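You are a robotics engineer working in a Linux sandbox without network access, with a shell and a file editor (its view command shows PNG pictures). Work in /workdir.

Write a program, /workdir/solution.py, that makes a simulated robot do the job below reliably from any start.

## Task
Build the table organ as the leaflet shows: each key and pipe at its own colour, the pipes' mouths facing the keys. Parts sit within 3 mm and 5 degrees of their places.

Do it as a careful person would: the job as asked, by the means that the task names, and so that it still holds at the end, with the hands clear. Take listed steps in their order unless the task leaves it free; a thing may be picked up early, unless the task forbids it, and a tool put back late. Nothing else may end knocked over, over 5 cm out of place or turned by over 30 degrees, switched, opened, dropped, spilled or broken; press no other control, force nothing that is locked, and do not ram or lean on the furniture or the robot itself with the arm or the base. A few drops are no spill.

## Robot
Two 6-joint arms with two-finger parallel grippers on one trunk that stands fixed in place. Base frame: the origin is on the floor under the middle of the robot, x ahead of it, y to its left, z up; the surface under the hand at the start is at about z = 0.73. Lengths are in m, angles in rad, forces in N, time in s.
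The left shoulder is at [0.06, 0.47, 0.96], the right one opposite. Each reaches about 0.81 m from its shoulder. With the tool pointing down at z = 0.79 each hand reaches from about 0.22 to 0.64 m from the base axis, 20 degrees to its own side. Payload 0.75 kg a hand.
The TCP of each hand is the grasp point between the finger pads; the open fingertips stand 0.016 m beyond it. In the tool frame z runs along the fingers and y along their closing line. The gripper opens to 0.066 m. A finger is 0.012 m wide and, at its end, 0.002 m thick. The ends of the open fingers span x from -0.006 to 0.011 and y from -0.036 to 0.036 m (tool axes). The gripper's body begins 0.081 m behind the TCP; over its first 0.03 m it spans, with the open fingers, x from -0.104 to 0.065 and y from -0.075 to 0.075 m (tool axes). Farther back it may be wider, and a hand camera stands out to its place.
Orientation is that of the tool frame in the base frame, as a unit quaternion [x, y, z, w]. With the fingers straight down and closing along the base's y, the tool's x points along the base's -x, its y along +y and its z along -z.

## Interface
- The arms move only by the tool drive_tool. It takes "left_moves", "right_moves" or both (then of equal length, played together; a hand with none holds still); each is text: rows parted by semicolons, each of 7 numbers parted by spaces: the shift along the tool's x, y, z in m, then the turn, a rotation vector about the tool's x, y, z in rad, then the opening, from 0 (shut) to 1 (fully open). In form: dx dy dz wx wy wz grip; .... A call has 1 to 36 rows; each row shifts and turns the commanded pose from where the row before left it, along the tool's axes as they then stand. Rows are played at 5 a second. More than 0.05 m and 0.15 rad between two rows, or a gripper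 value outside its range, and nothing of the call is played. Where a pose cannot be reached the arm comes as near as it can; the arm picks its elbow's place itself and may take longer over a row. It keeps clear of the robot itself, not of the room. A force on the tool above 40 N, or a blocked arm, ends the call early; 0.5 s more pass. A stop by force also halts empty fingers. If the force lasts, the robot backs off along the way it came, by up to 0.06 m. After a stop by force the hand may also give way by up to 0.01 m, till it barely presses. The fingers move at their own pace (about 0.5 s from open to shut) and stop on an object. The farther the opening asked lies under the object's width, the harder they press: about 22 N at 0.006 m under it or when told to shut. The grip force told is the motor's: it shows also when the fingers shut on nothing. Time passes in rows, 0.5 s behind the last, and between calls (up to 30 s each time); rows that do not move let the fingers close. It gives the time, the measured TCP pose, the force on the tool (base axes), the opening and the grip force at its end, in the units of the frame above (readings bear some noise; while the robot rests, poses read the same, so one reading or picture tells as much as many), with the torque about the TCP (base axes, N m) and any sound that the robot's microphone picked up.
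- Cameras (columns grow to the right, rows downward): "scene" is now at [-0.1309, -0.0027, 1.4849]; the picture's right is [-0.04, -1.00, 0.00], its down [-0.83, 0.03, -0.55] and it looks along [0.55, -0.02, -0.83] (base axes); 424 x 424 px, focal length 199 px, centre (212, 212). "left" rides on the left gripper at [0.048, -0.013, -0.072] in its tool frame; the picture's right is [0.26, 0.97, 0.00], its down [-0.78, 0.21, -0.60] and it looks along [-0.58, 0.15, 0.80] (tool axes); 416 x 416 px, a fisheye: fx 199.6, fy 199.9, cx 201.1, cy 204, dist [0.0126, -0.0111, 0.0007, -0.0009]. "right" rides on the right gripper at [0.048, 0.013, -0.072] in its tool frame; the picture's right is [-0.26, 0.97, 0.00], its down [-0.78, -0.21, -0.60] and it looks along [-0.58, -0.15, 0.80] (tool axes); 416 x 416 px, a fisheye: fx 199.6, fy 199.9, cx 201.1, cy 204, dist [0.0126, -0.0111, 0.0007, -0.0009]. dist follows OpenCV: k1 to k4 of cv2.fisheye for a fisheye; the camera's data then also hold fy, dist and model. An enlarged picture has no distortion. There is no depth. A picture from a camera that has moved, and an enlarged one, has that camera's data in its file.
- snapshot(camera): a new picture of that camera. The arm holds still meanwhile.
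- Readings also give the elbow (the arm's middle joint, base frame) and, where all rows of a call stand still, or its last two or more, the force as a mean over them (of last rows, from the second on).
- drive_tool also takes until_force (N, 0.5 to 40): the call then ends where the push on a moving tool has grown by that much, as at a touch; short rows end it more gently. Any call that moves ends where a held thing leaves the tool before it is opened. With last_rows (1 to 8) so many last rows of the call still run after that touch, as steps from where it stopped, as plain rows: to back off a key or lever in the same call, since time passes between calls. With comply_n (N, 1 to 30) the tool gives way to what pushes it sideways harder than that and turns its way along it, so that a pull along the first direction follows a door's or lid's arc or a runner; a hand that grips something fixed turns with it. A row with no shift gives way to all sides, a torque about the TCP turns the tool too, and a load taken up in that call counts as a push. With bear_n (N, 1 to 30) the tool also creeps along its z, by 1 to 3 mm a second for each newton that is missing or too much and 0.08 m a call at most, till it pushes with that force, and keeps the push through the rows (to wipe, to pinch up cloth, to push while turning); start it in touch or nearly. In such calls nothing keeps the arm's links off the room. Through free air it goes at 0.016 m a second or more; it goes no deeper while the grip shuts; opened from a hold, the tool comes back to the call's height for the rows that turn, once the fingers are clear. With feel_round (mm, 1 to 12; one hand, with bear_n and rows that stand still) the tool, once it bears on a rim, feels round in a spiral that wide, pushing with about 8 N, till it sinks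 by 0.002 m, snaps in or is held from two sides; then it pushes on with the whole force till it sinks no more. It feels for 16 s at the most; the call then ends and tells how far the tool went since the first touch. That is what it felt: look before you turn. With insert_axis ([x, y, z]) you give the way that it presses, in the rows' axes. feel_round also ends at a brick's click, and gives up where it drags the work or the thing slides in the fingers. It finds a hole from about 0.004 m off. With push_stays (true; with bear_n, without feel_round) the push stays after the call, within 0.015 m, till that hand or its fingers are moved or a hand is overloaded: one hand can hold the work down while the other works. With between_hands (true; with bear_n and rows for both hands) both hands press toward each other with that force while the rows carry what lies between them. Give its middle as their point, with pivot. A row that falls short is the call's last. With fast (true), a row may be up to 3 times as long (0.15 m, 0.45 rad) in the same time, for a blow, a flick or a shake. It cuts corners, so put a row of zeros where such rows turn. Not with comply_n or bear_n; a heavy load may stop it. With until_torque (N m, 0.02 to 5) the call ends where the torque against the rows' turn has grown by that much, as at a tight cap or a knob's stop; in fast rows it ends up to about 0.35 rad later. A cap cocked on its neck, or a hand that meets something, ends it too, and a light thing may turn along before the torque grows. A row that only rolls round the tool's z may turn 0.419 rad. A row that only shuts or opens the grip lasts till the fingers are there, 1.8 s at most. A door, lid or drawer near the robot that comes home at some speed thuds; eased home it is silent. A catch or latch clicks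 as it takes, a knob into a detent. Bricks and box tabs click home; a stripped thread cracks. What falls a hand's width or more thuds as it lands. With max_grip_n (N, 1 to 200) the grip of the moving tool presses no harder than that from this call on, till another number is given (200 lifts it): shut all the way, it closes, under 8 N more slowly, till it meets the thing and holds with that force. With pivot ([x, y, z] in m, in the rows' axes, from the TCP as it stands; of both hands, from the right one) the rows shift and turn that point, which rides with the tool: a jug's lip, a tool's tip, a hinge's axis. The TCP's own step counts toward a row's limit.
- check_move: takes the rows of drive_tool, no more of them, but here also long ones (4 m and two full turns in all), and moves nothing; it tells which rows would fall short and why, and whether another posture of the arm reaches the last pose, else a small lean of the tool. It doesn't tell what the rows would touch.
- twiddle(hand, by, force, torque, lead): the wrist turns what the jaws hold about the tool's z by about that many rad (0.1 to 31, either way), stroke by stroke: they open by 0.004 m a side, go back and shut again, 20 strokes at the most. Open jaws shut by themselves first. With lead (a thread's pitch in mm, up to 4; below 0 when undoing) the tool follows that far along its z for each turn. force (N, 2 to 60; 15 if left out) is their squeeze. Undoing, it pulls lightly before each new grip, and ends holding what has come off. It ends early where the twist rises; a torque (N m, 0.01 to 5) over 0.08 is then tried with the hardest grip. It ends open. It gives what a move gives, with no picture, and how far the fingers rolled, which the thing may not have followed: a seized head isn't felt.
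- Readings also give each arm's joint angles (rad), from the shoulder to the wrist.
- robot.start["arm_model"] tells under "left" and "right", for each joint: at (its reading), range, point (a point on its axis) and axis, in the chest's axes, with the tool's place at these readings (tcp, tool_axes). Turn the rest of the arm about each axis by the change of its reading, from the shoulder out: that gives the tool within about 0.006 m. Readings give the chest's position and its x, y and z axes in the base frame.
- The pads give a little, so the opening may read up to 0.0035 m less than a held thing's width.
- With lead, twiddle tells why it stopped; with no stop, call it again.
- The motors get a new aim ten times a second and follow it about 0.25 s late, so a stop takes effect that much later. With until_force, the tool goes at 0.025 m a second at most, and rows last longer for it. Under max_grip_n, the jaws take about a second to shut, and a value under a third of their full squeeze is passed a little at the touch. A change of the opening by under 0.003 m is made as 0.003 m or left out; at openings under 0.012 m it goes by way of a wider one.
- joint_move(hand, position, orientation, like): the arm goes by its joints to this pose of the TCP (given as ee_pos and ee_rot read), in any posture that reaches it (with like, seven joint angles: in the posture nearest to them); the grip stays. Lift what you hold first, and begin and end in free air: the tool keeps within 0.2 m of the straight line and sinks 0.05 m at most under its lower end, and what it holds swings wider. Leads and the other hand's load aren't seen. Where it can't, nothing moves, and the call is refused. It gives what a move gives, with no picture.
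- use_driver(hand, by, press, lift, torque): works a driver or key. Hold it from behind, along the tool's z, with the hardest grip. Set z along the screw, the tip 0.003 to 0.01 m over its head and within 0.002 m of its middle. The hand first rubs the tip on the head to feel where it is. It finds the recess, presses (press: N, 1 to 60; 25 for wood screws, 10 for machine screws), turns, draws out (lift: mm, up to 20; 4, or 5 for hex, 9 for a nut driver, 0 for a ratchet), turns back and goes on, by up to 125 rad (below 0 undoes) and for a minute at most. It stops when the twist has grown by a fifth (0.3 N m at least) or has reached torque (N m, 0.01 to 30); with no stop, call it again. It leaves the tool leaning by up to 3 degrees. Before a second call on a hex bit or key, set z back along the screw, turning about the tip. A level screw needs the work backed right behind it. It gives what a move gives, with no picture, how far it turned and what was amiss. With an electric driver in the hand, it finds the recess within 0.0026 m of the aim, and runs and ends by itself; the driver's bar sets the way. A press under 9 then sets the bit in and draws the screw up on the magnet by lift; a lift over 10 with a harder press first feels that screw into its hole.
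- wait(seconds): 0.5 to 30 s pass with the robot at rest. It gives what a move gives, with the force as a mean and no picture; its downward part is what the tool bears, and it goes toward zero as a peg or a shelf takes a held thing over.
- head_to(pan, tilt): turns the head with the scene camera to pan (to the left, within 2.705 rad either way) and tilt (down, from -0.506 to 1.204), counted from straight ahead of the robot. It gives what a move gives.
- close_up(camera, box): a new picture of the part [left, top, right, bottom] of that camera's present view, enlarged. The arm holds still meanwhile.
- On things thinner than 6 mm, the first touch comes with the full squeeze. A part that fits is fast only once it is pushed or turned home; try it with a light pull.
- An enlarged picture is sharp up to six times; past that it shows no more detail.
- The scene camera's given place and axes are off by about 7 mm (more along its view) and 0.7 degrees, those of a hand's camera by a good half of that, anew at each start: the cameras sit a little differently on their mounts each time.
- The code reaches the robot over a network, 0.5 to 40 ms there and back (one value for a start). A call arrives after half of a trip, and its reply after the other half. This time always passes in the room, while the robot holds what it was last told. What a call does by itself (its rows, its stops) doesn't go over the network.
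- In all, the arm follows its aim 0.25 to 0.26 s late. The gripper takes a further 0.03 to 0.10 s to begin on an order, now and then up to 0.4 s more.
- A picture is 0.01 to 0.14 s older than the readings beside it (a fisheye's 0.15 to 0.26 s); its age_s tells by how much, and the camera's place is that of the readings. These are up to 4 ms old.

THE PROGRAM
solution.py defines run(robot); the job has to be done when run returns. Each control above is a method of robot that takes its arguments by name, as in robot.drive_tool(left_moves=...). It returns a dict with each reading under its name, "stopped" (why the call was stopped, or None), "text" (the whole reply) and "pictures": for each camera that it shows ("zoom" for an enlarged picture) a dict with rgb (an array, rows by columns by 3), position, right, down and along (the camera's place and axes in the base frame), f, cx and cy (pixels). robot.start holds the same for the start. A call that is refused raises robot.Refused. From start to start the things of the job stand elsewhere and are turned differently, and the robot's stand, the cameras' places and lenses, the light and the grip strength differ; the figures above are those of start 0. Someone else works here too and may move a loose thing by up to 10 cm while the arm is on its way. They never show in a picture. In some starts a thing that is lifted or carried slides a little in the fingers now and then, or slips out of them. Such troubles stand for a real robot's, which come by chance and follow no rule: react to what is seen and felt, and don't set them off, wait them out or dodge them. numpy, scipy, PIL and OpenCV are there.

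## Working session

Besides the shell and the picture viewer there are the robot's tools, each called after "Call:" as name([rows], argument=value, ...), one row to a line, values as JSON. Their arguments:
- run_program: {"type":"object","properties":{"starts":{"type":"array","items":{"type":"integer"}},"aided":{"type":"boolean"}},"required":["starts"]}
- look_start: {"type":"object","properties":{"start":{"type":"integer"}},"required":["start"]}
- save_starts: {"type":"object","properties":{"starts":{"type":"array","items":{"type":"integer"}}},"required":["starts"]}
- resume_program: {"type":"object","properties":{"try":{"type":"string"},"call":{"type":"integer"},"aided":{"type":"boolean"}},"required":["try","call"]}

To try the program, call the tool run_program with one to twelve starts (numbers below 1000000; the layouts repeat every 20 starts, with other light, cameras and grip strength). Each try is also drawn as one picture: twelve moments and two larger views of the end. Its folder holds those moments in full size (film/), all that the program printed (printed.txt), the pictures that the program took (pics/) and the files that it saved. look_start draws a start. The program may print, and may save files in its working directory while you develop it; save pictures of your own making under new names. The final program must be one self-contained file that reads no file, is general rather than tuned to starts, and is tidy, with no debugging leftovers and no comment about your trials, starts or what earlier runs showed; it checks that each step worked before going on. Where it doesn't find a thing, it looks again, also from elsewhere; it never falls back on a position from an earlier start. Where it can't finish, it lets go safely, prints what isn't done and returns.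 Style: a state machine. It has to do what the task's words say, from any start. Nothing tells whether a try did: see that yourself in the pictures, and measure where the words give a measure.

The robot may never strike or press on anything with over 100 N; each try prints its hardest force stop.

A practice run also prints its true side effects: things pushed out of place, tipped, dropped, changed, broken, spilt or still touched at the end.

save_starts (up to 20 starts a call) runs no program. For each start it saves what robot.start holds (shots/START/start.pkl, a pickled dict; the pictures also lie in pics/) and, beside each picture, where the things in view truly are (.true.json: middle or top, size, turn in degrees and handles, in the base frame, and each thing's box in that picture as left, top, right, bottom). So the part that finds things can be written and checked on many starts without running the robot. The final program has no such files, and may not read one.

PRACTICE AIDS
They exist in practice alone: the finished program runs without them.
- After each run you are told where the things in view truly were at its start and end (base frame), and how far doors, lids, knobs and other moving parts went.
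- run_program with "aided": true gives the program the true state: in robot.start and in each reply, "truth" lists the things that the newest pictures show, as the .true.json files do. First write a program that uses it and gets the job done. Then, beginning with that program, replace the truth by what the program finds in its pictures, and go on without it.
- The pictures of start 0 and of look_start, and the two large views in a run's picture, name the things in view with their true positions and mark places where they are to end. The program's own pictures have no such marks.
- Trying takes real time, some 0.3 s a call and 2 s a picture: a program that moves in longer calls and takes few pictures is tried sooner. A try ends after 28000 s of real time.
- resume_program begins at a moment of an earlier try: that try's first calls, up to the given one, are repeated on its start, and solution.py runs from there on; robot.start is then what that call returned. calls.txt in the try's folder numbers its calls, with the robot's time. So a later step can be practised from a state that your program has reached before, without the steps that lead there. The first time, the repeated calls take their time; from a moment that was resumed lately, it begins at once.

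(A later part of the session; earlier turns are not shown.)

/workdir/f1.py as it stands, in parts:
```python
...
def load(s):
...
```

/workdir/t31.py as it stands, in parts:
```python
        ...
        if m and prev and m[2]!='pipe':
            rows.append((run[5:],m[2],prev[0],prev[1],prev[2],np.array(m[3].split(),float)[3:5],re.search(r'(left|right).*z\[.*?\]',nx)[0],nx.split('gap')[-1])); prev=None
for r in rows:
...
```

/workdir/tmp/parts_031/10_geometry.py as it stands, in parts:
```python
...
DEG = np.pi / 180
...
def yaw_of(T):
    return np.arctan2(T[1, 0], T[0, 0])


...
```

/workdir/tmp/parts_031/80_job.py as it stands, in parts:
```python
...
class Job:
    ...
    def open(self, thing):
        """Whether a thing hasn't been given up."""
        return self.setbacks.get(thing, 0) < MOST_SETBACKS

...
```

```bash
cd /workdir && ls runs/031_start100/pics | awk -F_ '$1>=640 && $1<=712' | grep png | tr '\n' ' '; grep -n "^survey\|^pull\|aside\|set down" runs/031_start111/full.txt | cut -c1-150 | head -20; awk '/pipe rack:/{f=1} f' runs/031_start111/full.txt | sed -n 12,120p | grep -v "onchest.*key" | cut -c1-200 | head -80
```

```text
640_right.png 644_right.png 651_zoom.png 652_right.png 655_zoom.png 656_right.png 660_zoom.png 661_right.png 665_zoom.png 666_right.png 670_zoom.png 671_right.png 675_zoom.png 676_right.png 679_zoom.png 680_right.png 684_right.png 691_zoom.png 692_zoom.png 693_zoom.png 694_zoom.png 695_zoom.png 703_right.png 706_right.png 710_right.png 1:survey [15] missing [] chest [550.33  52.7 ] -91.5
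4:survey [76] missing [] chest [546.33  61.25] -91.5
5:pull [76] right tip[170.  -8.  -6.] z[ 0.   0.3 -1. ] x[-0.   1.   0.3] q[ 0.7  0.9  1.  -0.2  1.  -2.3] gap7 cost0.20 [-22.61  -4.27]
6:aside [76] pipe rack left tip[ 0.  0. 28.] z[ 0.  0. -1.] x[-1.  0.  0.] q[ 0.9  0.8  1.2 -0.   1.1  2.5] gap16 cost0.00
8:  set down [102] [381.61  35.59 822.8 ]
9:survey [110] missing [] chest [546.32  61.23] -91.5
10:pull [110] right tip[170.  -8.  -6.] z[ 0.   0.3 -1. ] x[-0.   1.   0.3] q[ 0.7  0.9  1.  -0.2  1.  -2.3] gap7 cost0.20 [-22.61  -4.28]
12:survey [137] missing [] chest [524.16  55.36] -99.6
17:  set down [165] [ 613.24 -428.56  802.  ]
18:survey [173] missing [] chest [524.16  55.35] -99.6
198:survey [1348] missing [] chest [523.45  55.18] -99.7
206:survey [1354] missing [] chest [523.46  55.17] -99.7
214:survey [1360] missing [] chest [523.43  55.15] -99.7
221:survey [1366] missing [] chest [523.42  55.15] -99.8
230:survey [1386] missing [] chest [523.94  53.92] -100.0
236:survey [1390] missing [] chest [523.93  53.94] -100.0
253:survey [1396] missing [] chest [523.92  53.95] -100.0
263:survey [1402] missing [] chest [523.88  53.93] -100.0
275:survey [1422] missing [] chest [523.96  53.94] -100.0
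287:survey [1428] missing [] chest [523.96  53.92] -100.0
   onchest 887 pipe rack [ 0.4 -0.5  0.3  0.   0.1 -0. ] 1.00/334 1.00/334 
   onchest 892 pipe rack [ 0.4 -0.5  0.2  0.   0.   0. ] 0.97/276 0.98/276 
[895 845s] green pipe: left tip[  0.   0. 151.] z[ 0.  0. -1.] x[-1.  0.  0.] q[ 0.1  0.4  1.6 -0.   1.2 -1.5] gap16 cost0.05
  closed [911] w22.4 off [ 0.1  0.7 -0.8  0.2  0.1  0.1]
  next [914] left tip[ -0.  -0. 152.] z[ 0.  0. -1.] x[-1.  0. -0.] q[0.6 0.4 1.9 1.9 0.8 2.2] gap14 cost0.03 | right tip[ 0. -6. 75.] z[ 0. -1.  0.] x[ 0.  0. -1.] q[ 0.8  0.5  1.3  0.1  1.1 -0.9] ga
  closed [941] w22.4 off [-0.1 -0.1 -1.2  0.4 -0.3 -0.2]
  next [950] right tip[-0. -5. 75.] z[-0. -1.  0.] x[-0. -0. -1.] q[ 0.7  0.6  2.   2.1  1.2 -2.6] gap14 cost0.28 | left tip[  0.   0. 113.] z[ 0.   0.8 -0.6] x[-0.  -0.6 -0.8] q[ 0.8  0.5  1.6  1.2  
  closed [970] w22.4 off [ 0.3 -0.4 -0.1  0.3 -0.6  0.3]
  next [978] left tip[ -0.  -0. 113.] z[ 0.   0.8 -0.6] x[ 0.  -0.6 -0.8] q[ 0.8  0.7  1.2 -0.9  0.6  1.2] gap14 cost0.82
   985 [-2. -2. 58.] [-1.9 -1.7 58. ] rot [-0.6  0.1  0. ] 0.84 0.84 0.97 0.91 
   990 [-0.7 -0.3 48.7] [-0.7 -0.2 48.7] rot [-0.2  0.  -0.2] 0.83 0.83 0.96 0.89 
   995 [ 0.3 -0.5 44.3] [ 0.3 -0.6 44.3] rot [0.1 0.1 0.1] 0.83 0.83 0.98 0.78 
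   999 [-0.7  0.8  1. ] [-0.8  0.9  1. ] rot [-0.3 -0.1 -0.1] 0.82 0.81 0.91 0.71 
   onchest 1003 green pipe [-0.2 -0.1  0.6 -0.6 -0.2 -2.7] 0.82/137 0.83/138 
[1006 962s] yellow pipe: left tip[  0.   0. 158.] z[ 0.  0. -1.] x[-1.  0.  0.] q[ 0.4  0.3  1.6 -0.   1.2 -1.5] gap16 cost0.05
  closed [1021] w23.2 off [-0.   0.2 -0.  -0.1  0.   0. ]
  next [1024] left tip[ -0.  -0. 158.] z[-0.  0. -1.] x[-1.  0.  0.] q[0.9 0.3 1.3 0.1 1.1 1.1] gap14 cost0.07 | right tip[ 0.  6. 75.] z[0. 1. 0.] x[0. 0. 1.] q[0.7 0.6 1.6 1.5 0.9 1. ] gap14 cost0.0
  closed [1046] w23.4 off [-0.6 -1.1  1.3 -0.2 -0.1 -0.1]
  next [1055] right tip[-0.  8. 74.] z[ 0.  1. -0.] x[-0.  0.  1.] q[0.8 0.6 1.9 2.4 0.9 1. ] gap14 cost0.38 | left tip[  0.   0. 163.] z[ 1.   0.  -0.2] x[0.2 0.  1. ] q[ 1.1  0.4  1.5 -0.8  0.8 -1.8
  closed [1075] w23.2 off [ 1.4  0.  -0.5  0.3  0.2 -0. ]
  next [1084] left tip[ -0.   0. 164.] z[ 1.  -0.  -0.2] x[0.2 0.  1. ] q[0.3 1.1 0.7 1.4 1.4 1.4] gap14 cost1.78
   1094 [ 2.1  3.8 64.5] [ 2.1  3.5 64.5] rot [ 0.6 -0.   0.4] 0.91 0.90 0.98 0.93 
   1099 [-0.3 -1.1 46. ] [-0.2 -0.9 46. ] rot [-0.4  0.1  0.1] 0.85 0.85 0.97 0.93 
   1104 [ 0.7  0.7 46.5] [ 0.6  0.5 46.5] rot [ 0.3 -0.1 -0.1] 0.81 0.80 0.97 0.91 
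   1108 [-0.7  0.5 -0.2] [-0.8  0.5 -0.2] rot [-0.1 -0.2  0.1] 0.90 0.87 0.94 0.92 
   onchest 1112 yellow pipe [ 0.3 -0.2 -0.8 -0.8 -0.8  0.6] 0.92/128 0.92/128 
[1115 1068s] orange pipe: left tip[  0.   0. 173.] z[ 0.  0. -1.] x[-0.  1.  0.] q[ 0.   0.4  1.5 -0.   1.3  2.5] gap16 cost0.05
  closed [1130] w23.9 off [ 0.1  0.5 -0.2 -0.2  0.6  0.3]
  next [1133] left tip[ -0.   0. 173.] z[ 0.  0. -1.] x[0. 1. 0.] q[ 1.2  0.1  1.8 -0.6  0.6 -0.2] gap14 cost0.01 | right tip[ 0.  7. 75.] z[0. 1. 0.] x[0. 0. 1.] q[ 0.9  0.4  2.1  2.6  0.7 -0.4] gap1
  closed [1155] w24.1 off [-0.9  0.6 -0.  -0.1  0.2  0.2]
  next [1163] right tip[-0.  6. 74.] z[-0.  1. -0.] x[0. 0. 1.] q[ 1.3  0.5  1.7 -1.2  0.7 -1.4] gap14 cost0.39 | left tip[  0.   0. 158.] z[ 1.   0.  -0.2] x[0.2 0.  1. ] q[0.7 0.3 2.1 2.3 0.9 1.1] g
  closed [1187] w23.9 off [1.2 0.2 0.2 0.3 0.1 0.4]
  next [1196] left tip[  1.  -0. 159.] z[ 1.   0.  -0.2] x[ 0.2 -0.   1. ] q[0.2 1.1 0.7 1.4 1.5 1.3] gap14 cost1.49
   1205 [ 1.3  3.1 63.4] [ 1.3  3.  63.4] rot [0.2 0.1 0.6] 0.91 0.92 0.93 0.89 
   1210 [-1.3 -1.1 47.1] [-1.  -0.9 47.1] rot [-0.5  0.6  0.4] 0.90 0.88 0.91 0.91 
   1215 [-2.2  1.  41.5] [-1.9  0.9 41.5] rot [0.2 0.6 0.1] 0.90 0.94 0.89 0.91 
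   1220 [-0.  -0.3 44.3] [-0.1 -0.4 44.3] rot [ 0.1 -0.1 -0.1] 0.90 0.89 0.90 0.90 
   1224 [-0.8  0.4 -0.8] [-0.8  0.3 -0.8] rot [ 0.1  0.  -0.1] 0.88 0.88 0.81 0.89 
   onchest 1228 orange pipe [ 0.1 -0.2 -1.  -0.8 -0.3 -0.7] 0.87/138 0.79/124 
[1231 1183s] red pipe: left tip[  0.   0. 190.] z[ 0.  0. -1.] x[-0. -1. -0.] q[ 0.3  0.3  1.6 -0.   1.3  0. ] gap16 cost0.05
  closed [1246] w24.9 off [-0.7 -0.8  0.2  0.2  0.1 -0.3]
  next [1249] left tip[  0.   1. 190.] z[ 0. -0. -1.] x[ 0. -1.  0.] q[ 0.8  0.1  2.4  0.1 -0.5  1.7] gap14 cost0.02 | right tip[ 0.  7. 75.] z[0. 1. 0.] x[0. 0. 1.] q[ 0.9  0.7  1.6  0.  -0.5  1.9] g
  closed [1272] w24.9 off [-0.4 -0.6 -0.2  0.3 -0.   0.1]
  next [1280] right tip[ 0.  7. 75.] z[0. 1. 0.] x[-0. -0.  1.] q[ 0.7  0.7  1.4 -1.7 -1.3 -0.1] gap14 cost0.42 | left tip[  0.   0. 153.] z[ 1.   0.  -0.2] x[0.2 0.  1. ] q[ 0.7  0.6  1.2  0.7  1.4 -
  closed [1304] w24.9 off [ 0.5 -0.3  0.1 -0.  -0.1  0.1]
  next [1312] left tip[  1.  -0. 154.] z[ 1.   0.  -0.2] x[ 0.2 -0.   1. ] q[0.2 1.1 0.8 1.4 1.5 1.3] gap14 cost1.53
   1321 [ 4.2  4.  62.9] [ 3.9  3.7 62.9] rot [ 0.6 -0.5  0.2] 0.92 0.94 0.86 0.86 
   1326 [-0.3 -1.9 45.8] [-0.2 -1.7 45.8] rot [-0.4  0.1  0. ] 0.89 0.86 0.78 0.89 
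   1331 [-0.2  0.  44.8] [-0.1 -0.1 44.8] rot [ 0.2  0.2 -0.1] 0.89 0.90 0.80 0.87 
   1335 [-1.1  0.5 -0.4] [-1.1  0.6 -0.4] rot [-0.1 -0.1  0.1] 0.88 0.91 0.62 0.94 
   onchest 1339 red pipe [ 0.1 -0.1 -0.3 -1.9  1.1 -0.7] 0.84/112 0.92/124 BAD
   onchest 1345 red pipe [-0.3 -0.   0.2 -1.4  1.4 -0.5] 0.93/101 0.91/99 BAD
Setback: the red pipe doesn't sit right.
survey [1348] missing [] chest [523.45  55.18] -99.7
   nofit 1351 red pipe 0.37 26
   nofit 1351 red pipe 0.37 26
   nofit 1351 red pipe 0.49 33
   nofit 1351 red pipe 0.48 34
   nofit 1351 red pipe 0.48 36
  found 1351 red pipe [605. 175. 822.] [-112.   86. -148.] 0.74
Setback: no hand can reach the red pipe.
survey [1354] missing [] chest [523.46  55.17] -99.7
   nofit 1357 red pipe 0.37 26
   nofit 1357 red pipe 0.37 26
   nofit 1357 red pipe 0.46 33
   nofit 1357 red pipe 0.49 34
   nofit 1357 red pipe 0.45 34
  found 1357 red pipe [597. 174. 812.] [178.  88. -78.] 0.84
Setback: no hand can reach the red pipe.
survey [1360] missing [] chest [523.43  55.15] -99.7
   nofit 1363 red pipe 0.37 26
   nofit 1363 red pipe 0.37 26
   nofit 1363 red pipe 0.46 33
   nofit 1363 red pipe 0.45 33
  found 1363 red pipe [676. 181. 736.] [-104.    0.    0.] 0.57
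Setback: no hand can reach the red pipe.
survey [1366] missing [] chest [523.42  55.15] -99.8
[1369 1300s] red pipe: left tip[  0.  -5. 194.] z[ 0.   0.8 -0.6] x[-0.   0.6  0.8] q[ 0.5  0.6  1.3 -0.5  0.4 -2.5] gap11 cost2.48
   nofit 1377 red pipe 0.48 23
   nofit 1377 red pipe 0.44 24
```

```bash
cd /workdir && cat show.py; ls runs/031_start100/pics | awk -F_ '$1>=615 && $1<=645' | grep png | tr '\n' ' '; sed -n 640,662p runs/031_start100/calls.txt | cut -c1-100
```

```text
exec(open('lib.py').read())
import os
_a=sys.argv[1].split('.'); run=sorted(glob.glob('runs/%03d_start%s'%(int(_a[0]),_a[1] if len(_a)>1 else '*')))[0]; L=pickle.load(open(run+'/log.pkl','rb'))
TH={t.name:t for t in make_parts()+[make_chest(),make_stand()]}
_pc=[int(l.split()[0]) for l in open(run+'/calls.txt') if l.split()[-1] in('snapshot','close_up')]
_pf=[f for f in sorted(glob.glob(run+'/pics/*.png'),key=lambda f:int(os.path.basename(f).split('_')[0])) if not os.path.basename(f).startswith('000')]
assert len(_pc)==len(_pf),(len(_pc),len(_pf))
def picfile(n): return _pf[_pc.index(n)]
def viewof(n):
    f=picfile(n); cam=os.path.basename(f)[:-4].split('_')[1]; cam='scene' if cam=='zoom' else cam
    return View(loadpic(f),L['fits'][0]['white'][cam])
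if __name__=='__main__':
    ims=[];names=[]
    for n in map(int,sys.argv[2].split(',')):
        v=viewof(n); F=[f for f in L['fits'] if f['pic']==n]; s=832/v.image.shape[0]
        ims.append(overlay(v,[(TH[f['name']].shape,f['T'],Boxes(*f['cover'])) for f in F],s)); names.append('%d '%n+' '.join('%s %.2f'%(f['name'][:7],f['share']) for f in F))
    c=int(sys.argv[3]) if len(sys.argv)>3 else min(3,len(ims))
    save('tmp/show.png',grid(ims,c,min(832,1500//c),names))
622_zoom.png 623_zoom.png 624_zoom.png 625_zoom.png 633_right.png 637_right.png 640_right.png 644_right.png 640 598.3 s close_up
641 598.9 s close_up
642 598.9 s close_up
643 598.9 s close_up
644 603.1 s joint_move
645 604.7 s joint_move
646 605.8 s joint_move
647 607.0 s joint_move
648 607.9 s joint_move
649 609.3 s drive_tool
650 610.3 s wait
651 610.3 s snapshot
652 611.6 s joint_move
653 612.6 s wait
654 612.7 s snapshot
655 613.9 s joint_move
656 614.6 s joint_move
657 615.6 s wait
658 615.7 s snapshot
659 617.3 s drive_tool
660 619.4 s drive_tool
661 620.4 s wait
662 620.5 s snapshot
```

```bash
cd /workdir && python show.py 31.100 651,658,662,696,697,700 3
```

```text
(no output)
```

View /workdir/tmp/show.png

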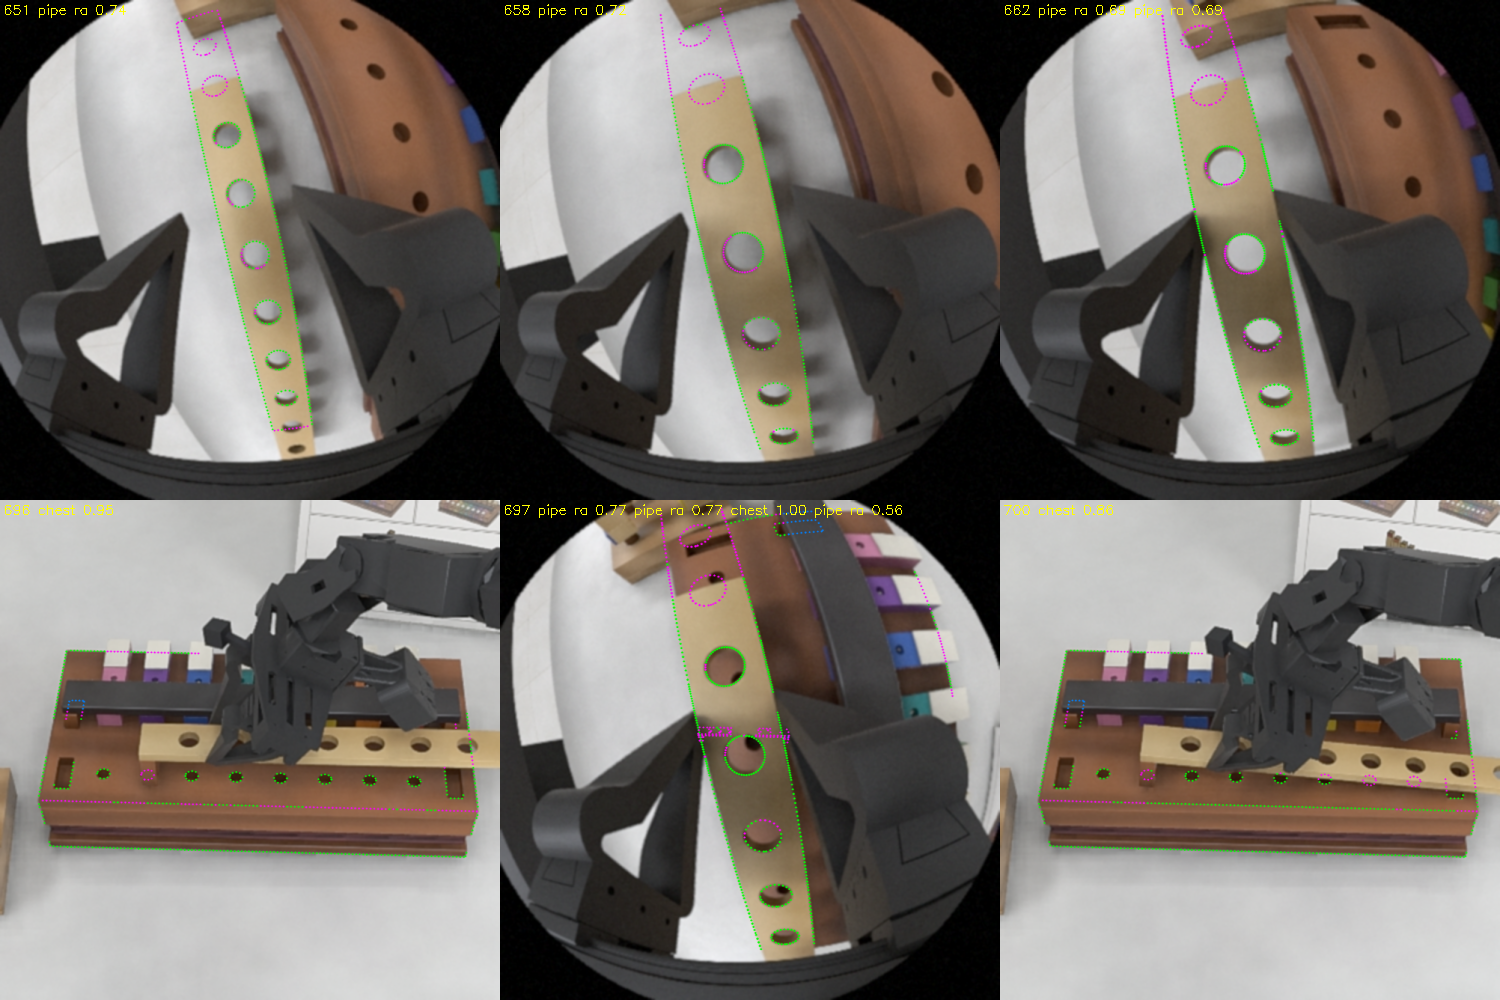

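```bash
cd /workdir && cat > tmp/d2.py <<'E'
import sys; sys.argv=['x','31.100']
exec(open('show.py').read().split("if __name__")[0])
for f in L['fits']:
    if f['name']=='pipe rack' and f['pic']<655:
        T=f['cam']@f['T']; print(f['pic'],(T[:3,3]*1e3).round(0),round(yaw_of(T)/DEG,1),'%.2f'%f['share'],f['found'],f['ok'])
E
python tmp/d2.py; cat parts/25_things.py; cat parts/30_vision.py
```

```text
15 [368.  14. 734.] 86.0 0.99 288 True
72 [357.  -1. 730.] -94.5 0.99 290 True
75 [357.  -1. 729.] -94.5 0.99 291 True
121 [357.  -1. 729.] -94.5 0.99 291 True
170 [357.  -1. 729.] -94.5 0.99 290 True
219 [357.  -1. 730.] -94.5 0.99 290 True
266 [357.  -1. 729.] -94.5 0.99 291 True
320 [357.  -1. 730.] -94.5 0.99 291 True
374 [357.  -1. 730.] -94.5 1.00 291 True
452 [357.  -1. 729.] -94.5 1.00 243 True
491 [357.  -1. 730.] -94.5 0.99 291 True
494 [357.  -1. 730.] -94.5 0.99 291 True
575 [357.  -1. 730.] -94.5 0.99 291 True
643 [351.   8. 729.] -94.4 0.68 198 True
651 [352.   8. 730.] -94.6 0.74 330 True
654 [352.   9. 730.] -94.6 0.72 300 True
class Grasp:
    """A tool pose in a part's frame, the part's width between the fingers, and how awkward the hold is.

    A grasp that leans off the part's faces holds it askew, somewhere between itself and the grasp square.
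    """

    def __init__(self, T, width, cost=0.0):
        self.T, self.width, self.cost, self.square = T, width, cost, self
        self.body = apply(T, -0.1 * Z)

    @property
    def leans(self):
        return self.square is not self


def grasps_on(spots, axis, width, approach, tilts, leans=()):
    """Grasps that close along an axis, or lean off it, with the fingertips as deep as the spots (mm, with a cost)."""
    found = []
    for (spot, cost), tilt, closing in product(spots, tilts, (axis, -axis)):
        for lean in (0, *leans):
            turn = Rotation.from_rotvec(np.cross(axis, approach) * lean * DEG) * Rotation.from_rotvec(axis * tilt * DEG)
            y, z = turn.apply([closing, approach])
            R = np.column_stack([np.cross(y, z), y, z])
            corner = 5.2 * abs(np.sin(tilt * DEG)) + 0.3 * width * abs(np.sin(lean * DEG))
            T = pose(R, (spot - corner * approach) * MM - R @ FINGERTIP)
            found.append(Grasp(T, width * MM, cost + (tilt / 70) ** 2 + abs(lean) / 8))
            if lean:
                found[-1].square = found[-2].square
    return found


class Rest:
    """A way to rest, and the patch of paint (at mark, in mm) by which the thing is then found."""

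    def __init__(self, R, height, paint, mark, axis=None, length=0):
        self.T, self.paint, self.mark = pose(R, Z * height * MM), paint, np.array(mark) * MM
        self.axis, self.length = axis, length * MM


class Thing:
    """Something on the table. T is its pose in the base frame, or None while that isn't known.

    rests are the ways in which it is laid out, falls those in which it may land. Once it has been
    lost from sight after being handled, it is unsure which of its look-alike turns, the twins, it has.
    not_at are the poses at which it seemed to be, but couldn't be taken.
    """

    def __init__(self, name, shape, rests, falls=()):
        self.name, self.shape, self.rests, self.falls = name, shape, rests, list(falls)
        self.surface = shape.boxes.surface(0.015)
        self.T, self.handled, self.unsure, self.twins, self.not_at = None, False, False, [], []

    def boxes(self):
        return Boxes() if self.T is None else self.shape.boxes.moved(self.T)

    def extent(self, T):
        points = apply(T, self.surface)
        return np.array([points.min(0), points.max(0)])


class Part(Thing):
    """A thing with a home (in the chest's frame), which its feet enter straight down over depth.

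    seat is its pose on the chest once it is built in. spare grasps serve when it has fallen over.
    core is a point midway between each pair of faces that the fingers may grip.
    """

    def __init__(self, kind, name, shape, rests, falls, home, depth, feet, grasps, spare, core, turns=()):
        super().__init__(name, shape, rests, falls)
        self.core = np.array(core) * MM
        self.twins = [pose(R, self.core - R @ self.core) for R in turns]
        self.kind, self.depth, self.feet, self.grasps, self.spare = kind, depth * MM, np.array(feet) * MM, grasps, spare
        self.square = [g for g in grasps if not g.leans]
        self.homes = [flat(*np.array(home) * MM, yaw) for yaw in ((0, np.pi) if kind == "bridge" else (0,))]
        self.seat, self.step = None, 0

    def home_near(self, D):
        return min(self.homes, key=lambda home: apart(home, D)[1])

    def locks(self, other):
        """Whether this part, once seated, keeps another from being lifted out."""
        return self.name == "key rail" and other.kind == "key" or self.kind == "pipe" and other.name == "pipe rack"

    def squared(self, T):
        """The tool pose T on this part as the flat pads make it: square to two faces, with the part in their middle."""
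        line, tip = max((X, Y, Z, -X, -Y, -Z), key=lambda axis: axis @ T[:3, 1]), apply(T, FINGERTIP)
        R = Rotation.align_vectors([line], [T[:3, 1]])[0].as_matrix() @ T[:3, :3]
        return pose(R, tip + line * (line @ (self.core - tip)) - R @ FINGERTIP)


def make_chest():
    return Thing("chest", chest_shape(), [Rest(np.eye(3), CHEST_HEIGHT, "teak", (0, 0, -8), X, 360)])


def wall_grasps():
    """Grasps of the chest by the wall between a slot and the end beside it."""
    spots = [((side * (SLOT_X + 11.7), y, -7), 0) for side in (-1, 1) for y in (RAIL_Y, RACK_Y)]
    return grasps_on(spots, X, 10.6, -Z, (0, -15, 15, -30, 30))


def make_stand():
    return Thing("pipe stand", stand_shape(), [Rest(np.eye(3), 0, "oak", (0, 0, 30), X, 230)])


def camera_height(grasp):
    return apply(grasp.T, CAMERA_MOUNTS["left"][:3, 3] * (1, 0, 1))[2]


def make_key(i):
    """From a grasp that holds the hand's camera low, little but the key's end is seen."""
    colour, tilts, along = COLOURS[i], (0, -12, 12, -24, 24, -34, 34, -44, 44), (-32, -14, 10, 32)
    grasps = grasps_on([((0, y, 4.5), abs(y) / 200) for y in along], X, 20, -Z, tilts, (-12, 12))
    for end in (-1, 1):
        grasps += grasps_on([((0, 32 * end, 4.5), 0.2)], X, 20, -Z, (-54 * end, -64 * end))
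    for grasp in grasps:
        grasp.cost += max(0, 2 - camera_height(grasp) / 0.03) ** 2
    grasps = [grasp for grasp in grasps if camera_height(grasp.square) > 0.028]
    spare = grasps_on([((0, y, 11), 0) for y in along], X, 20, Z, tilts[:7])
    for side in (-1, 1):
        spare += grasps_on([((-5 * side, y, 7), 0) for y in (-28, 10, 32)], Z, 15, -side * X, tilts[:7])
    rests = [Rest(np.eye(3), 0, colour, (0, y, 11), Y, length) for y, length in ((17, 55), (8, 80))]
    falls = [Rest(Ry(side * 90 * DEG), 10, colour, (-6 * side, 0, 7), Y, 88) for side in (-1, 1)]
    falls.append(Rest(Ry(np.pi), 15.5, colour, (0, 0, 3), Y, 88))
    return Part("key", colour + " key", key_shape(colour), rests, falls, (NOTE_X[i], KEY_Y, 0), 12,
                [(0, 2, 0), (0, 32, 0)], grasps, spare, (0, 0, 7.3), (Rx(np.pi), Ry(np.pi), Rz(np.pi)))


def make_bridge(name, paint, legs, height, y, **finish):
    tilts, along = (0, -15, 15, -30, 30, -42, 42, -52, 52), (0, -36, 36, -72, 72)
    grasps = grasps_on([((x, 0, legs - 4), (x / 80) ** 2) for x in along], Y, 32, -Z, tilts, (-12, 12))
    spare = grasps_on([((x, 0, height - 2.5), (x / 80) ** 2) for x in along], Y, 32, Z, tilts[:5])
    for side in (-1, 1):
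        spots = [((x, -4 * side, (legs + height) / 2), (x / 80) ** 2) for x in along]
        spare += grasps_on(spots, Z, height - legs, -side * Y, tilts[:5])
    rests = [Rest(np.eye(3), 0, paint, (0, 0, height - 2), X, 328)]
    falls = [Rest(Rx(side * 90 * DEG), 16, paint, (0, 6 * side, height - 4), X, 328) for side in (-1, 1)]
    falls.append(Rest(Rx(np.pi), height, paint, (0, 0, legs + 2), X, 304))
    return Part("bridge", name, bridge_shape(paint, legs, height, **finish), rests, falls, (0, y, -10), 10,
                [-SLOT_X * X, SLOT_X * X], grasps, spare, (0, 0, (legs + height) / 2))


def make_pipe(i):
    colour, width, height = COLOURS[i], PIPE_WIDTHS[i], PIPE_HEIGHTS[i]
    tilts = (0, -20, 20, -35, 35, -50, 50, -65, 65, -80, 80)
    spots = [((0, 0, height - d), d / 200) for d in (20, 40, 62)]
    grasps = grasps_on(spots, X, width, -Z, tilts) + grasps_on(spots, Y, width, -Z, tilts)
    for side in (-1, 1):
        shallow = [((0, -4.5 * side, height - d), 0.3) for d in (20, 40)]
        grasps += grasps_on(shallow, X, width, -Z, side * np.array([50, 65, 80]))
    spare = []
    for axis, approach in ((X, Y), (X, -Y), (Y, X), (Y, -X)):
        spots = [(z * Z + (width / 2 - 6) * approach, 0) for z in (75, height / 2 + 23, height - 20)]
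        spare += grasps_on(spots, axis, width, approach, tilts[:5])
    rests = [Rest(np.eye(3), 6, colour, (0, -width / 2, height - 11), None, width)]
    falls = [Rest(Rx(90 * DEG) @ Rz(k * 90 * DEG), width / 2, "pine", (0, 0, height / 2 + 23), Z, height - 46) for k in range(4)]
    return Part("pipe", colour + " pipe", pipe_shape(colour, width, height), rests, falls, (NOTE_X[i], RACK_Y, -10), 40,
                [(0, 0, 0), (0, 0, 30)], grasps, spare, (0, 0, 0), [Rz(k * 90 * DEG) for k in (1, 2, 3)])


def make_parts():
    """All parts, in the leaflet's order and numbered by its steps."""
    rail = make_bridge("key rail", "black", 27, 37, RAIL_Y, rounding=0.45)
    rack = make_bridge("pipe rack", "pine", 32, 40, RACK_Y, hole=15.8)
    keys, pipes = [make_key(i) for i in range(8)], [make_pipe(i) for i in range(8)]
    steps = keys[:4], keys[4:], [rail], [rack], pipes[:4], pipes[4:]
    for number, step in enumerate(steps):
        for part in step:
            part.step = number
    return sum(steps, [])
# ---------------------------------------------------------------- seeing

def tone(rgb):
    """Two log colour ratios and the log brightness of white-balanced colours."""
    r, g, b = np.moveaxis(np.log(np.asarray(rgb, np.float32) + 0.03), -1, 0)
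    return np.stack([r - g, b - (r + g) / 2, (r + g + b) / 3], -1)


PAINT_TONE = tone(np.array([p[0] for p in PAINTS.values()]) / 100)
PAINT_RANGE = np.array([p[1] for p in PAINTS.values()], np.float32)


def likeness(tones, paint, palest=0.6, gloom=0.0):
    """How well tones agree with a paint (0 to 1). Shade, more of it in gloom, and some paleness are forgiven."""
    u, v, light = np.moveaxis(tones, -1, 0)
    u0, v0, light0 = np.moveaxis(PAINT_TONE[paint], -1, 0)
    du, dv, shade, glare = np.moveaxis(PAINT_RANGE[paint], -1, 0)
    strength = np.clip((u * u0 + v * v0) / (u0 * u0 + v0 * v0 + 1e-6), palest, 1)
    bright = np.maximum(light - light0, 0) / glare + np.maximum(light0 - gloom - light, 0) / shade
    return np.exp(-0.5 * (((u - strength * u0) / du) ** 2 + ((v - strength * v0) / dv) ** 2 + bright ** 2))


def paint_table():
    """For each colour, in steps of 1/32 of white, the paint that it is most like, or -1."""
    tones = tone(np.moveaxis(np.indices((40, 40, 40)), 0, -1) / 32 + 1 / 64)
    scores = np.array([likeness(tones, p, palest=0.85) for p in range(PAINT["hole"])])
    return np.where(scores.max(0) > 0.15, scores.argmax(0), -1).astype(np.int8)


PAINT_TABLE = paint_table()
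BOX_EDGES = np.array([np.roll((a, b, c), k) for k in range(3) for a in (-1, 1) for b in (-1, 1) for c in np.linspace(-1, 1, 9)])


def white_of(rgb):
    """The colour of the lit table and walls in a picture."""
    p = np.asarray(rgb)[::3, ::3].reshape(-1, 3).astype(float)
    top = p.max(1)
    p = p[(top - p.min(1) < 0.25 * top) & (top > 0.5 * np.percentile(top, 95))]
    lo, hi = np.percentile(p.sum(1), [55, 90])
    return np.median(p[(p.sum(1) >= lo) & (p.sum(1) <= hi)], 0)


class View:
    """A white-balanced picture with its lens, and the camera's pose T with its spread cov."""

    def __init__(self, picture, white):
        self.picture = picture
        self.image = cv2.GaussianBlur((np.asarray(picture["rgb"]) / white).astype(np.float32), (0, 0), 0.6)
        self.tones = tone(self.image)
        self.labels = PAINT_TABLE[tuple(np.moveaxis(np.minimum(self.image * 32, 39).astype(int), -1, 0))]
        self.focal = np.array([picture["f"], picture.get("fy", picture["f"])], float)
        self.centre = np.array([picture["cx"], picture["cy"]], float) - PIXEL_ORIGIN
        self.dist = picture.get("dist")
        axes = np.array([picture["right"], picture["down"], picture["along"]]).T
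        self.T = self.read = pose(Rotation.from_matrix(axes).as_matrix(), picture["position"])
        self.cov = spread(8, 0.7)

    def project(self, c):
        if self.dist is None:
            return self.centre + self.focal * c[..., :2] / np.maximum(c[..., 2:], 1e-4)
        r = np.hypot(c[..., 0], c[..., 1]) + 1e-12
        t = np.minimum(np.arctan2(r, c[..., 2]), 1.7)
        t2, k = t * t, self.dist
        scale = t * (1 + t2 * (k[0] + t2 * (k[1] + t2 * (k[2] + t2 * k[3])))) / r
        return self.centre + self.focal * c[..., :2] * scale[..., None]

    def on_level(self, uv, z):
        """Where the rays of pixels meet the level z."""
        ray = (np.asarray(uv) - self.centre) / self.focal
        if self.dist is not None:
            angle = np.minimum(np.linalg.norm(ray, axis=-1, keepdims=True) + 1e-9, 1.4)
            ray = ray * np.tan(angle) / angle
        ray = ray @ self.T[:3, :2].T + self.T[:3, 2]
        return self.T[:3, 3] + ray * (z - self.T[2, 3]) / np.minimum(ray[..., 2:], -0.02)

    def behind(self, boxes):
        """The pixels that boxes (in the base frame) take up."""
        mask = np.zeros(self.labels.shape, np.uint8)
        for T, half in zip(inv(self.T) @ boxes.T, boxes.half):
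            points = apply(T, BOX_EDGES * half)
            points = points[points[:, 2] > 0.15 * np.linalg.norm(points, axis=1)]
            if len(points):
                cv2.fillConvexPoly(mask, cv2.convexHull(self.project(points).round().astype(np.int32)), 1)
        return mask > 0

    def blobs(self, paint, ignore, gap):
        """The pixels of each patch of a paint. Patches that are nearer to each other than gap count as one."""
        mask = cv2.morphologyEx(((self.labels == PAINT[paint]) & ~ignore).astype(np.uint8), cv2.MORPH_OPEN, np.ones((3, 3)))
        _, index, stats, _ = cv2.connectedComponentsWithStats(cv2.dilate(mask, np.ones((gap, gap))))
        index *= mask
        patches = [np.argwhere(index[y:y + h, x:x + w] == k)[:, ::-1] + (x, y) for k, (x, y, w, h, _) in enumerate(stats) if k]
        return [pixels for pixels in patches if len(pixels) >= 12]

    def shows(self, paint, point, radius):
        """Whether there is some of a paint within a radius of a point in the base frame."""
        c = apply(inv(self.T), point)
        (u, v), r = self.project(c).astype(int), int(self.focal[0] * radius / np.linalg.norm(c)) + 1
        return c[2] > 0 and (self.labels[max(v - r, 0):max(v + r, 0), max(u - r, 0):max(u + r, 0)] == PAINT[paint]).sum() >= 10

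    def covers(self, uv, border=4):
        h, w = self.image.shape[:2]
        ok = (uv[..., 0] > border) & (uv[..., 0] < w - border) & (uv[..., 1] > border) & (uv[..., 1] < h - border)
        if self.dist is not None:
            ray = (uv - self.centre) / self.focal
            angle = np.linalg.norm(ray, axis=-1)
            ahead_of_hand = 0.8 * np.cos(angle) - 0.6 * ray[..., 1] * np.sinc(angle / np.pi)
            ok &= (angle < FISHEYE_RIM) & (ahead_of_hand > 0.075)
        return ok

    def sample(self, layer, uv):
        """Interpolated values of a layer at pixels uv (rows by columns by 2)."""
        return cv2.remap(layer, np.ascontiguousarray(uv, np.float32), None, cv2.INTER_LINEAR,
                         borderMode=cv2.BORDER_REPLICATE)


class Outline:
    """The edge points of a shape that a camera sees when the shape is at T in its frame.

    The points of one edge err alike, so those of a long edge weigh less.
    """

    def __init__(self, view, shape, T, cover, spacing=3.0):
        eye = inv(T)[:3, 3] - shape.points
        eye /= np.linalg.norm(eye, axis=1, keepdims=True)
        facing = np.einsum("nsk,nk->ns", shape.normals, eye)
        c = apply(T, shape.points)
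        uv = view.project(c)
        along = view.project(c + 1e-4 * shape.tangents @ T[:3, :3].T) - uv
        pixels = np.linalg.norm(along, axis=1) / 1e-4 * EDGE_STEP
        every = np.maximum(1, np.round(spacing / np.maximum(pixels, 1e-3)))
        keep = (facing.max(1) > 0.15) & view.covers(uv) & (shape.ranks % every == 0) & (c[:, 2] > 0.01)
        keep = np.flatnonzero(keep & ~(shape.smooth & (facing.min(1) > 0.08)))
        outside = shape.points[keep] + 0.4 * MM * (shape.normals[keep].sum(1) + eye[keep])
        keep = keep[~(shape.boxes.moved(T) + cover).hide(apply(T, outside))]
        main = (facing[keep, 1] > facing[keep, 0]).astype(int)
        self.index = keep
        edge = np.cumsum(shape.ranks == 0)[keep]
        self.weight = 1 / (1 + np.bincount(edge)[edge] * spacing / EDGE_RUN) / EDGE_NOISE ** 2
        self.points, self.uv = shape.points[keep], uv[keep]
        self.gloom = np.interp(np.linalg.norm(c[keep], axis=1), *HAND_SHADOW)
        self.inner = shape.paints[keep, main]
        self.outer = np.where(facing[keep, 1 - main] > 0.08, shape.paints[keep, 1 - main], -1)
        self.grazing = np.abs(facing[keep, 1 - main] - 0.07) < 0.06
        normal = along[keep, ::-1] * [1, -1]
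        normal /= np.linalg.norm(normal, axis=1, keepdims=True) + 1e-12
        into = view.project(c[keep] + 1e-4 * shape.inward[keep, main] @ T[:3, :3].T) - self.uv
        self.normal = normal * -np.sign((normal * into).sum(1))[:, None]

    def agreement(self, inner, outer):
        """How much the tones on the two sides (points along the last axis but one) look like the edge."""
        known = self.outer >= 0
        step = inner - outer
        size = (step ** 2).sum(-1)
        expected = PAINT_TONE[self.inner] - PAINT_TONE[self.outer]
        right_way = ~known | (self.inner == self.outer) | ((step * expected).sum(-1) > 0)
        beyond = np.where(known, likeness(outer, self.outer, gloom=self.gloom), 1 - 0.7 * likeness(outer, self.inner))
        return np.sqrt(likeness(inner, self.inner, gloom=self.gloom) * beyond) * right_way * size / (size + 0.02)


class Fit:
    """A shape's pose in a camera's frame, with the information and support that the picture gives.

    share is the part of the outline that was found, least_share that of the edges which tell of its worst direction.
    """

    def __init__(self, T, info, prior, stiffness, found, seen, least_share=0.0):
        self.T, self.info, self.cov, self.found = T, info, np.linalg.inv(info + stiffness), found
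        away = to_twist(inv(prior) @ T)
        self.share, self.surprise = found / max(seen, 1), away @ stiffness @ away
        self.score, self.least_share = found * self.share, least_share


def rough_score(view, shape, T, cover):
    """How much of a shape's outline at T has the right paint just inside it and another outside."""
    line = Outline(view, shape, T, cover, spacing=4.0)
    if len(line.points) < 8:
        return 0.0
    limit = np.array(view.labels.shape[::-1]) - 1
    inner, outer = (view.labels[tuple(np.clip(line.uv + s * line.normal, 0, limit).round().astype(int).T[::-1])] for s in (-3, 5))
    return np.mean((inner == line.inner) * np.where((outer != line.inner) | (line.outer == line.inner), 1.0, 0.4))


def search(view, shape, T, cov, cover, rng):
    """The pose within the spread cov around T whose edges agree best with the picture's colours."""
    root = np.linalg.cholesky(cov + 1e-14 * np.eye(6))
    best, scale = np.zeros((1, 6)), 1.25
    for count, reach in ((1500, 4.0), (500, 3.0), (400, 2.5), (300, 2.0), (200, 2.0)):
        line = Outline(view, shape, T @ from_twist(root @ best[0]), cover, spacing=6.0)
        if len(line.points) < 8:
            break
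        trials = best[rng.integers(len(best), size=count)] + scale * rng.standard_normal((count, 6))
        trials[:len(best)] = best
        xi = trials @ root.T
        turns = T[:3, :3] @ Rotation.from_rotvec(xi[:, 3:]).as_matrix()
        uv = view.project(line.points @ turns.transpose(0, 2, 1) + apply(T, xi[:, :3])[:, None])
        inner, outer = (view.sample(view.tones, uv + s * reach * line.normal) for s in (-1, 1))
        useful = line.inner != line.outer
        score = (line.agreement(inner, outer) * view.covers(uv, 0)) @ useful / max(useful.sum(), 1)
        best = trials[np.argsort(0.002 * (trials ** 2).sum(1) - score)[:12]]
        scale *= 0.42
    return T @ from_twist(root @ best[0])


def edge_offsets(view, line, reach):
    """For each outline point: how far along its normal the picture's edge is, and how sure that is."""
    steps = np.arange(-np.ceil(reach) - 2.5, np.ceil(reach) + 2.51, 0.5)
    uv = line.uv + steps[:, None, None] * line.normal
    side = line.normal[:, ::-1] * [1, -1]
    profile = sum(view.sample(view.image, uv + s * side) for s in (-1, 0, 1)) / 3
    tones = tone(profile)
    slope = np.linalg.norm(profile[6:-2] - profile[2:-6], axis=-1)
    before, here, after = slope[:-2], slope[1:-1], slope[2:]
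    peak = (here >= before) & (here > after) & (here > 0.02)
    offset = steps[5:-5, None] + 0.25 * (before - after) / np.minimum(before - 2 * here + after, -1e-9)
    quality = line.agreement(tones[1:-9], tones[9:-1]) * peak
    pick = (quality * np.exp(-np.minimum(offset / reach, 9) ** 2)).argmax(0)
    n = np.arange(len(pick))
    shaded = (likeness(tones[len(steps) // 2 - 4], BLACK) > 0.4) & (line.inner != BLACK)
    return offset[pick, n], quality[pick, n], shaded


def edge_jacobian(view, line, T):
    """How far each outline point moves along its normal for a small twist of the shape."""
    c = apply(T, line.points)
    uv = view.project(c)
    pull = np.stack([((view.project(c + 1e-6 * a) - uv) * line.normal).sum(1) for a in T[:3, :3].T], 1) / 1e-6
    return np.hstack([pull, np.cross(line.points, pull)])


def refine(view, shape, T, prior, cov, cover, reaches=(4.0, 2.5, 1.5, 1.2)):
    """Draws a shape's outline onto the picture's edges, held to the pose prior by the spread cov."""
    stiffness = np.linalg.inv(cov + 1e-14 * np.eye(6))
    fit = Fit(T, np.zeros((6, 6)), prior, stiffness, 0, 0)
    for reach in reaches:
        line = Outline(view, shape, T, cover)
        if len(line.points) < 8:
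            break
        offset, quality, shaded = edge_offsets(view, line, reach)
        J = edge_jacobian(view, line, T)
        weight = np.clip(2 * quality - 0.2, 0, 1) * np.where(line.grazing, 0.2, 1) * line.weight
        offset = np.where(weight > 0, offset, 0)
        away, xi = to_twist(inv(prior) @ T), np.zeros(6)
        for width in np.geomspace(reach, max(0.3 * reach, 0.45), 5):
            w = weight / (1 + ((offset - J @ xi) / width) ** 2) ** 2
            info = J.T @ (J * w[:, None])
            xi = np.linalg.solve(info + stiffness, J.T @ (w * offset) - stiffness @ away)
        T = T @ from_twist(xi)
        counts = (line.inner != line.outer) & ~shaded
        agree = (quality > 0.2) & (np.abs(offset - J @ xi) < 1.0)
        shown, due = (stiffness + J.T @ (J * (line.weight * which)[:, None]) for which in (agree & counts, counts))
        least_share = np.linalg.eigvals(np.linalg.solve(due, shown)).real.min()
        fit = Fit(T, info, prior, stiffness, int((agree & counts).sum()), int(counts.sum()), least_share)
    return fit


def locate(view, shape, T, cov, cover, tries=2):
    """Finds a shape that is expected at T (camera frame) within the spread cov."""
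    fits = [refine(view, shape, T, T, cov, cover)]
    rng = np.random.default_rng(0)
    for _ in range(tries):
        if max(f.share for f in fits) > 0.88:
            break
        fits.append(refine(view, shape, search(view, shape, T, cov, cover, rng), T, cov, cover))
    return max(fits, key=lambda f: f.score * np.exp(-f.surprise / 80))
```

```bash
cd /workdir && for f in runs/02[7-9]*/full.txt runs/03*/full.txt; do grep "^Setback" $f | sed -E 's/^Setback: //; s/; the commanded.*//; s/stopped.*left the tool/SLIP/' | awk -v f=$(echo $f | cut -d/ -f2) '{a[$0]++} END{for(k in a) if(a[k]>1 && k !~ /SLIP/) print f, a[k], k}'; done | cut -c1-110 | head -50; echo; cat runs/029*/full.txt runs/03*/full.txt | grep "^Setback" | sed -E 's/^Setback: //; s/; the commanded.*//; s/stopped.*left the tool/SLIP/; s/(red|orange|yellow|green|teal|blue|purple|pink) //; s/(left|right) //' | sort | uniq -c | sort -rn | cut -c1-120 | head -24
```

```text
029_start71 2 the right arm fell short.
030_start81 3 the red key doesn't go in.
030_start82 2 the red pipe doesn't sit right.
030_start82 5 the teal key isn't where it was.
030_start88 5 no hand can reach the key rail.
030_start88 4 the red pipe doesn't go in.
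030_start92 6 matmul: Input operand 0 does not have enough dimensions (has 0, gufunc core with signature (n?,k
030_start92 2 the chest isn't where it was.
030_start92 3 the red pipe isn't where it was.
030_start92 3 the yellow pipe doesn't go in.
030_start92 4 the orange pipe isn't where it was.
030_start93 4 the yellow pipe isn't where it was.
030_start93 2 the orange pipe doesn't go in.
030_start93 4 the red pipe doesn't go in.
031_start100 2 the key rail can't be moved out of the way.
031_start100 3 something is where the left arm is to go.
031_start100 2 the orange pipe doesn't sit right.
031_start100 5 the red pipe doesn't sit right.
031_start100 3 the purple pipe doesn't sit right.
031_start100 2 the green pipe doesn't sit right.
031_start100 4 something is where the right arm is to go.
031_start100 3 the pipe rack isn't where it was.
031_start100 2 the pipe rack doesn't go in.
031_start100 2 the pink pipe doesn't sit right.
031_start100 3 the yellow pipe doesn't sit right.
031_start100 2 the blue pipe doesn't sit right.
031_start100 2 the orange pipe isn't where it was.
031_start111 3 no hand can reach the red pipe.
031_start111 3 no hand can reach the orange pipe.
031_start118 3 there is no room to put the pipe rack down.
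031_start118 5 no hand can reach the place of the red key.
031_start118 5 no hand can reach the place of the orange key.
031_start118 5 no hand can reach the place of the green key.
031_start118 5 no hand can reach the place of the yellow key.

     44 the pipe doesn't sit right.
     24 the pipe doesn't go in.
     20 no hand can reach the place of the key.
     19 the key can't be taken to its place as it is held.
     17 the pipe isn't where it was.
     13 the key isn't where it was.
      8 the key doesn't go in.
      7 something is where the arm is to go.
      7 no hand can reach the pipe.
      6 no hand can reach the key rail.
      6 matmul: Input operand 0 does not have enough dimensions (has 0, gufunc core with signature (n?,k),(k,m?)->(n?,m?
      5 the arm was SLIP
      3 there is no room to put the pipe rack down.
      3 the pipe rack isn't where it was.
      3 the arm fell short.
      2 the pipe rack doesn't go in.
      2 the key rail doesn't go in.
      2 the key rail can't be moved out of the way.
      2 the chest isn't where it was.
      1 there is no room to put the key rail down.
      1 the pipe isn't to be seen.
      1 the pipe has to be set in anew.
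      1 the key rail doesn't sit right.
      1 the chest isn't to be seen.
```

```bash
cd /workdir && cat > t36.py <<'E'
# shares of bridge fits by camera kind
import pickle,glob,numpy as np,os
from collections import defaultdict
S=defaultdict(list)
for run in sorted(glob.glob('runs/03[01]*')):
    L=pickle.load(open(run+'/log.pkl','rb'))
    for f in L['fits']:
        if f['name'] in('pipe rack','key rail') and f['ok']:
            head=f['cam'][2,3]>1.4; z=(f['cam']@f['T'])[2,3]
            S[(f['name'],'head' if head else 'hand','table' if z<.74 else 'up')].append((f['share'],run[5:],f['pic']))
for k,v in sorted(S.items()):
    s=np.array([x[0] for x in v]); print(k,len(s),np.percentile(s,[1,5,10,25,50,90]).round(2))
E
python t36.py; cat parts/20_parts.py | sed -n 1,60p
```

```text
('key rail', 'hand', 'table') 90 [0.73 0.81 0.86 0.93 1.   1.  ]
('key rail', 'hand', 'up') 334 [0.5  0.61 0.76 0.81 0.87 0.94]
('key rail', 'head', 'table') 409 [0.66 0.9  0.96 1.   1.   1.  ]
('key rail', 'head', 'up') 409 [0.52 0.63 0.69 0.83 0.87 0.92]
('pipe rack', 'hand', 'table') 99 [0.72 0.74 0.86 0.89 0.93 0.97]
('pipe rack', 'hand', 'up') 265 [0.55 0.69 0.74 0.84 0.9  1.  ]
('pipe rack', 'head', 'table') 470 [0.66 0.66 0.68 0.99 1.   1.  ]
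('pipe rack', 'head', 'up') 216 [0.56 0.58 0.67 0.94 0.97 0.99]
# ---------------------------------------------------------------- the parts

PIXEL_ORIGIN = 0.5
FISHEYE_RIM = 1.02
HAND_SHADOW = ((0.06, 0.115), (0.85, 0.0))
EDGE_STEP = 1.0 * MM
EDGE_NOISE = 0.5
EDGE_RUN = 45

# Colour in percent of the table's white; its range in the two colour ratios, in shade and in glare.
VIVID = (0.13, 0.18, 0.55, 0.25)
PAINTS = {
    "red": ((85, 29, 27), VIVID), "orange": ((103, 57, 24), VIVID), "yellow": ((99, 86, 26), VIVID),
    "green": ((38, 74, 34), VIVID), "teal": ((22, 66, 68), (0.2, 0.16, 0.55, 0.25)),
    "blue": ((26, 43, 83), VIVID), "purple": ((55, 34, 75), VIVID), "pink": ((100, 62, 80), VIVID),
    "ivory": ((108, 106, 102), (0.07, 0.1, 0.55, 0.25)),
    "teak": ((66, 42, 30), (0.14, 0.18, 0.45, 0.3)),
    "pine": ((90, 76, 51), (0.08, 0.12, 0.5, 0.3)),
    "oak": ((68, 53, 37), (0.07, 0.1, 0.35, 0.2)),
    "grey": ((85, 85, 85), (0.06, 0.1, 0.4, 0.12)),
    "black": ((22, 22, 23), (0.2, 0.18, 1.0, 0.5)),
    "hole": ((24, 13, 7), (0.5, 0.6, 1.5, 0.6)),
    "dark": ((22, 21, 20), (1.5, 1.5, 1.5, 0.6)),
    "bore": ((48, 39, 23), (0.15, 0.25, 0.9, 0.35)),
}
PAINT = {name: i for i, name in enumerate(PAINTS)}
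BLACK = PAINT["black"]
COLOURS = list(PAINTS)[:8]


class Shape:
    """A part's solid boxes and its edges, each with the two faces that meet in it. Built in mm."""

    def __init__(self):
        self.rows, self.boxes = [], Boxes()

    def edge(self, a, b, faces, smooth=False):
        """faces: for each side its normal, its direction away from the edge, and its paint."""
        a, b = np.array(a) * MM, np.array(b) * MM
        length = np.linalg.norm(b - a)
        for rank, s in enumerate(np.arange(1.2 * MM, length - 1.1 * MM, EDGE_STEP)):
            self.rows.append((a + (b - a) * s / length, (b - a) / length, rank, faces, smooth))

    def solid(self, lo, hi):
        self.boxes += Boxes.of((np.array(lo) * MM, np.array(hi) * MM))

    def block(self, lo, hi, paint, omit=(), **face_paints):
        """A box with its edges; omit names faces (as "+z") whose edges don't show."""
        self.solid(lo, hi)
        ends = np.array([lo, hi], float)
        for k in range(3):
            i, j = (k + 1) % 3, (k + 2) % 3
            for si, sj in ((0, 0), (0, 1), (1, 0), (1, 1)):
                names = ["-+"[si] + "xyz"[i], "-+"[sj] + "xyz"[j]]
                if set(names) & set(omit):
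                    continue
                a, b = ends.copy()
                a[i] = b[i] = ends[si, i]
                a[j] = b[j] = ends[sj, j]
                ni, nj = np.eye(3)[i] * (2 * si - 1), np.eye(3)[j] * (2 * sj - 1)
```

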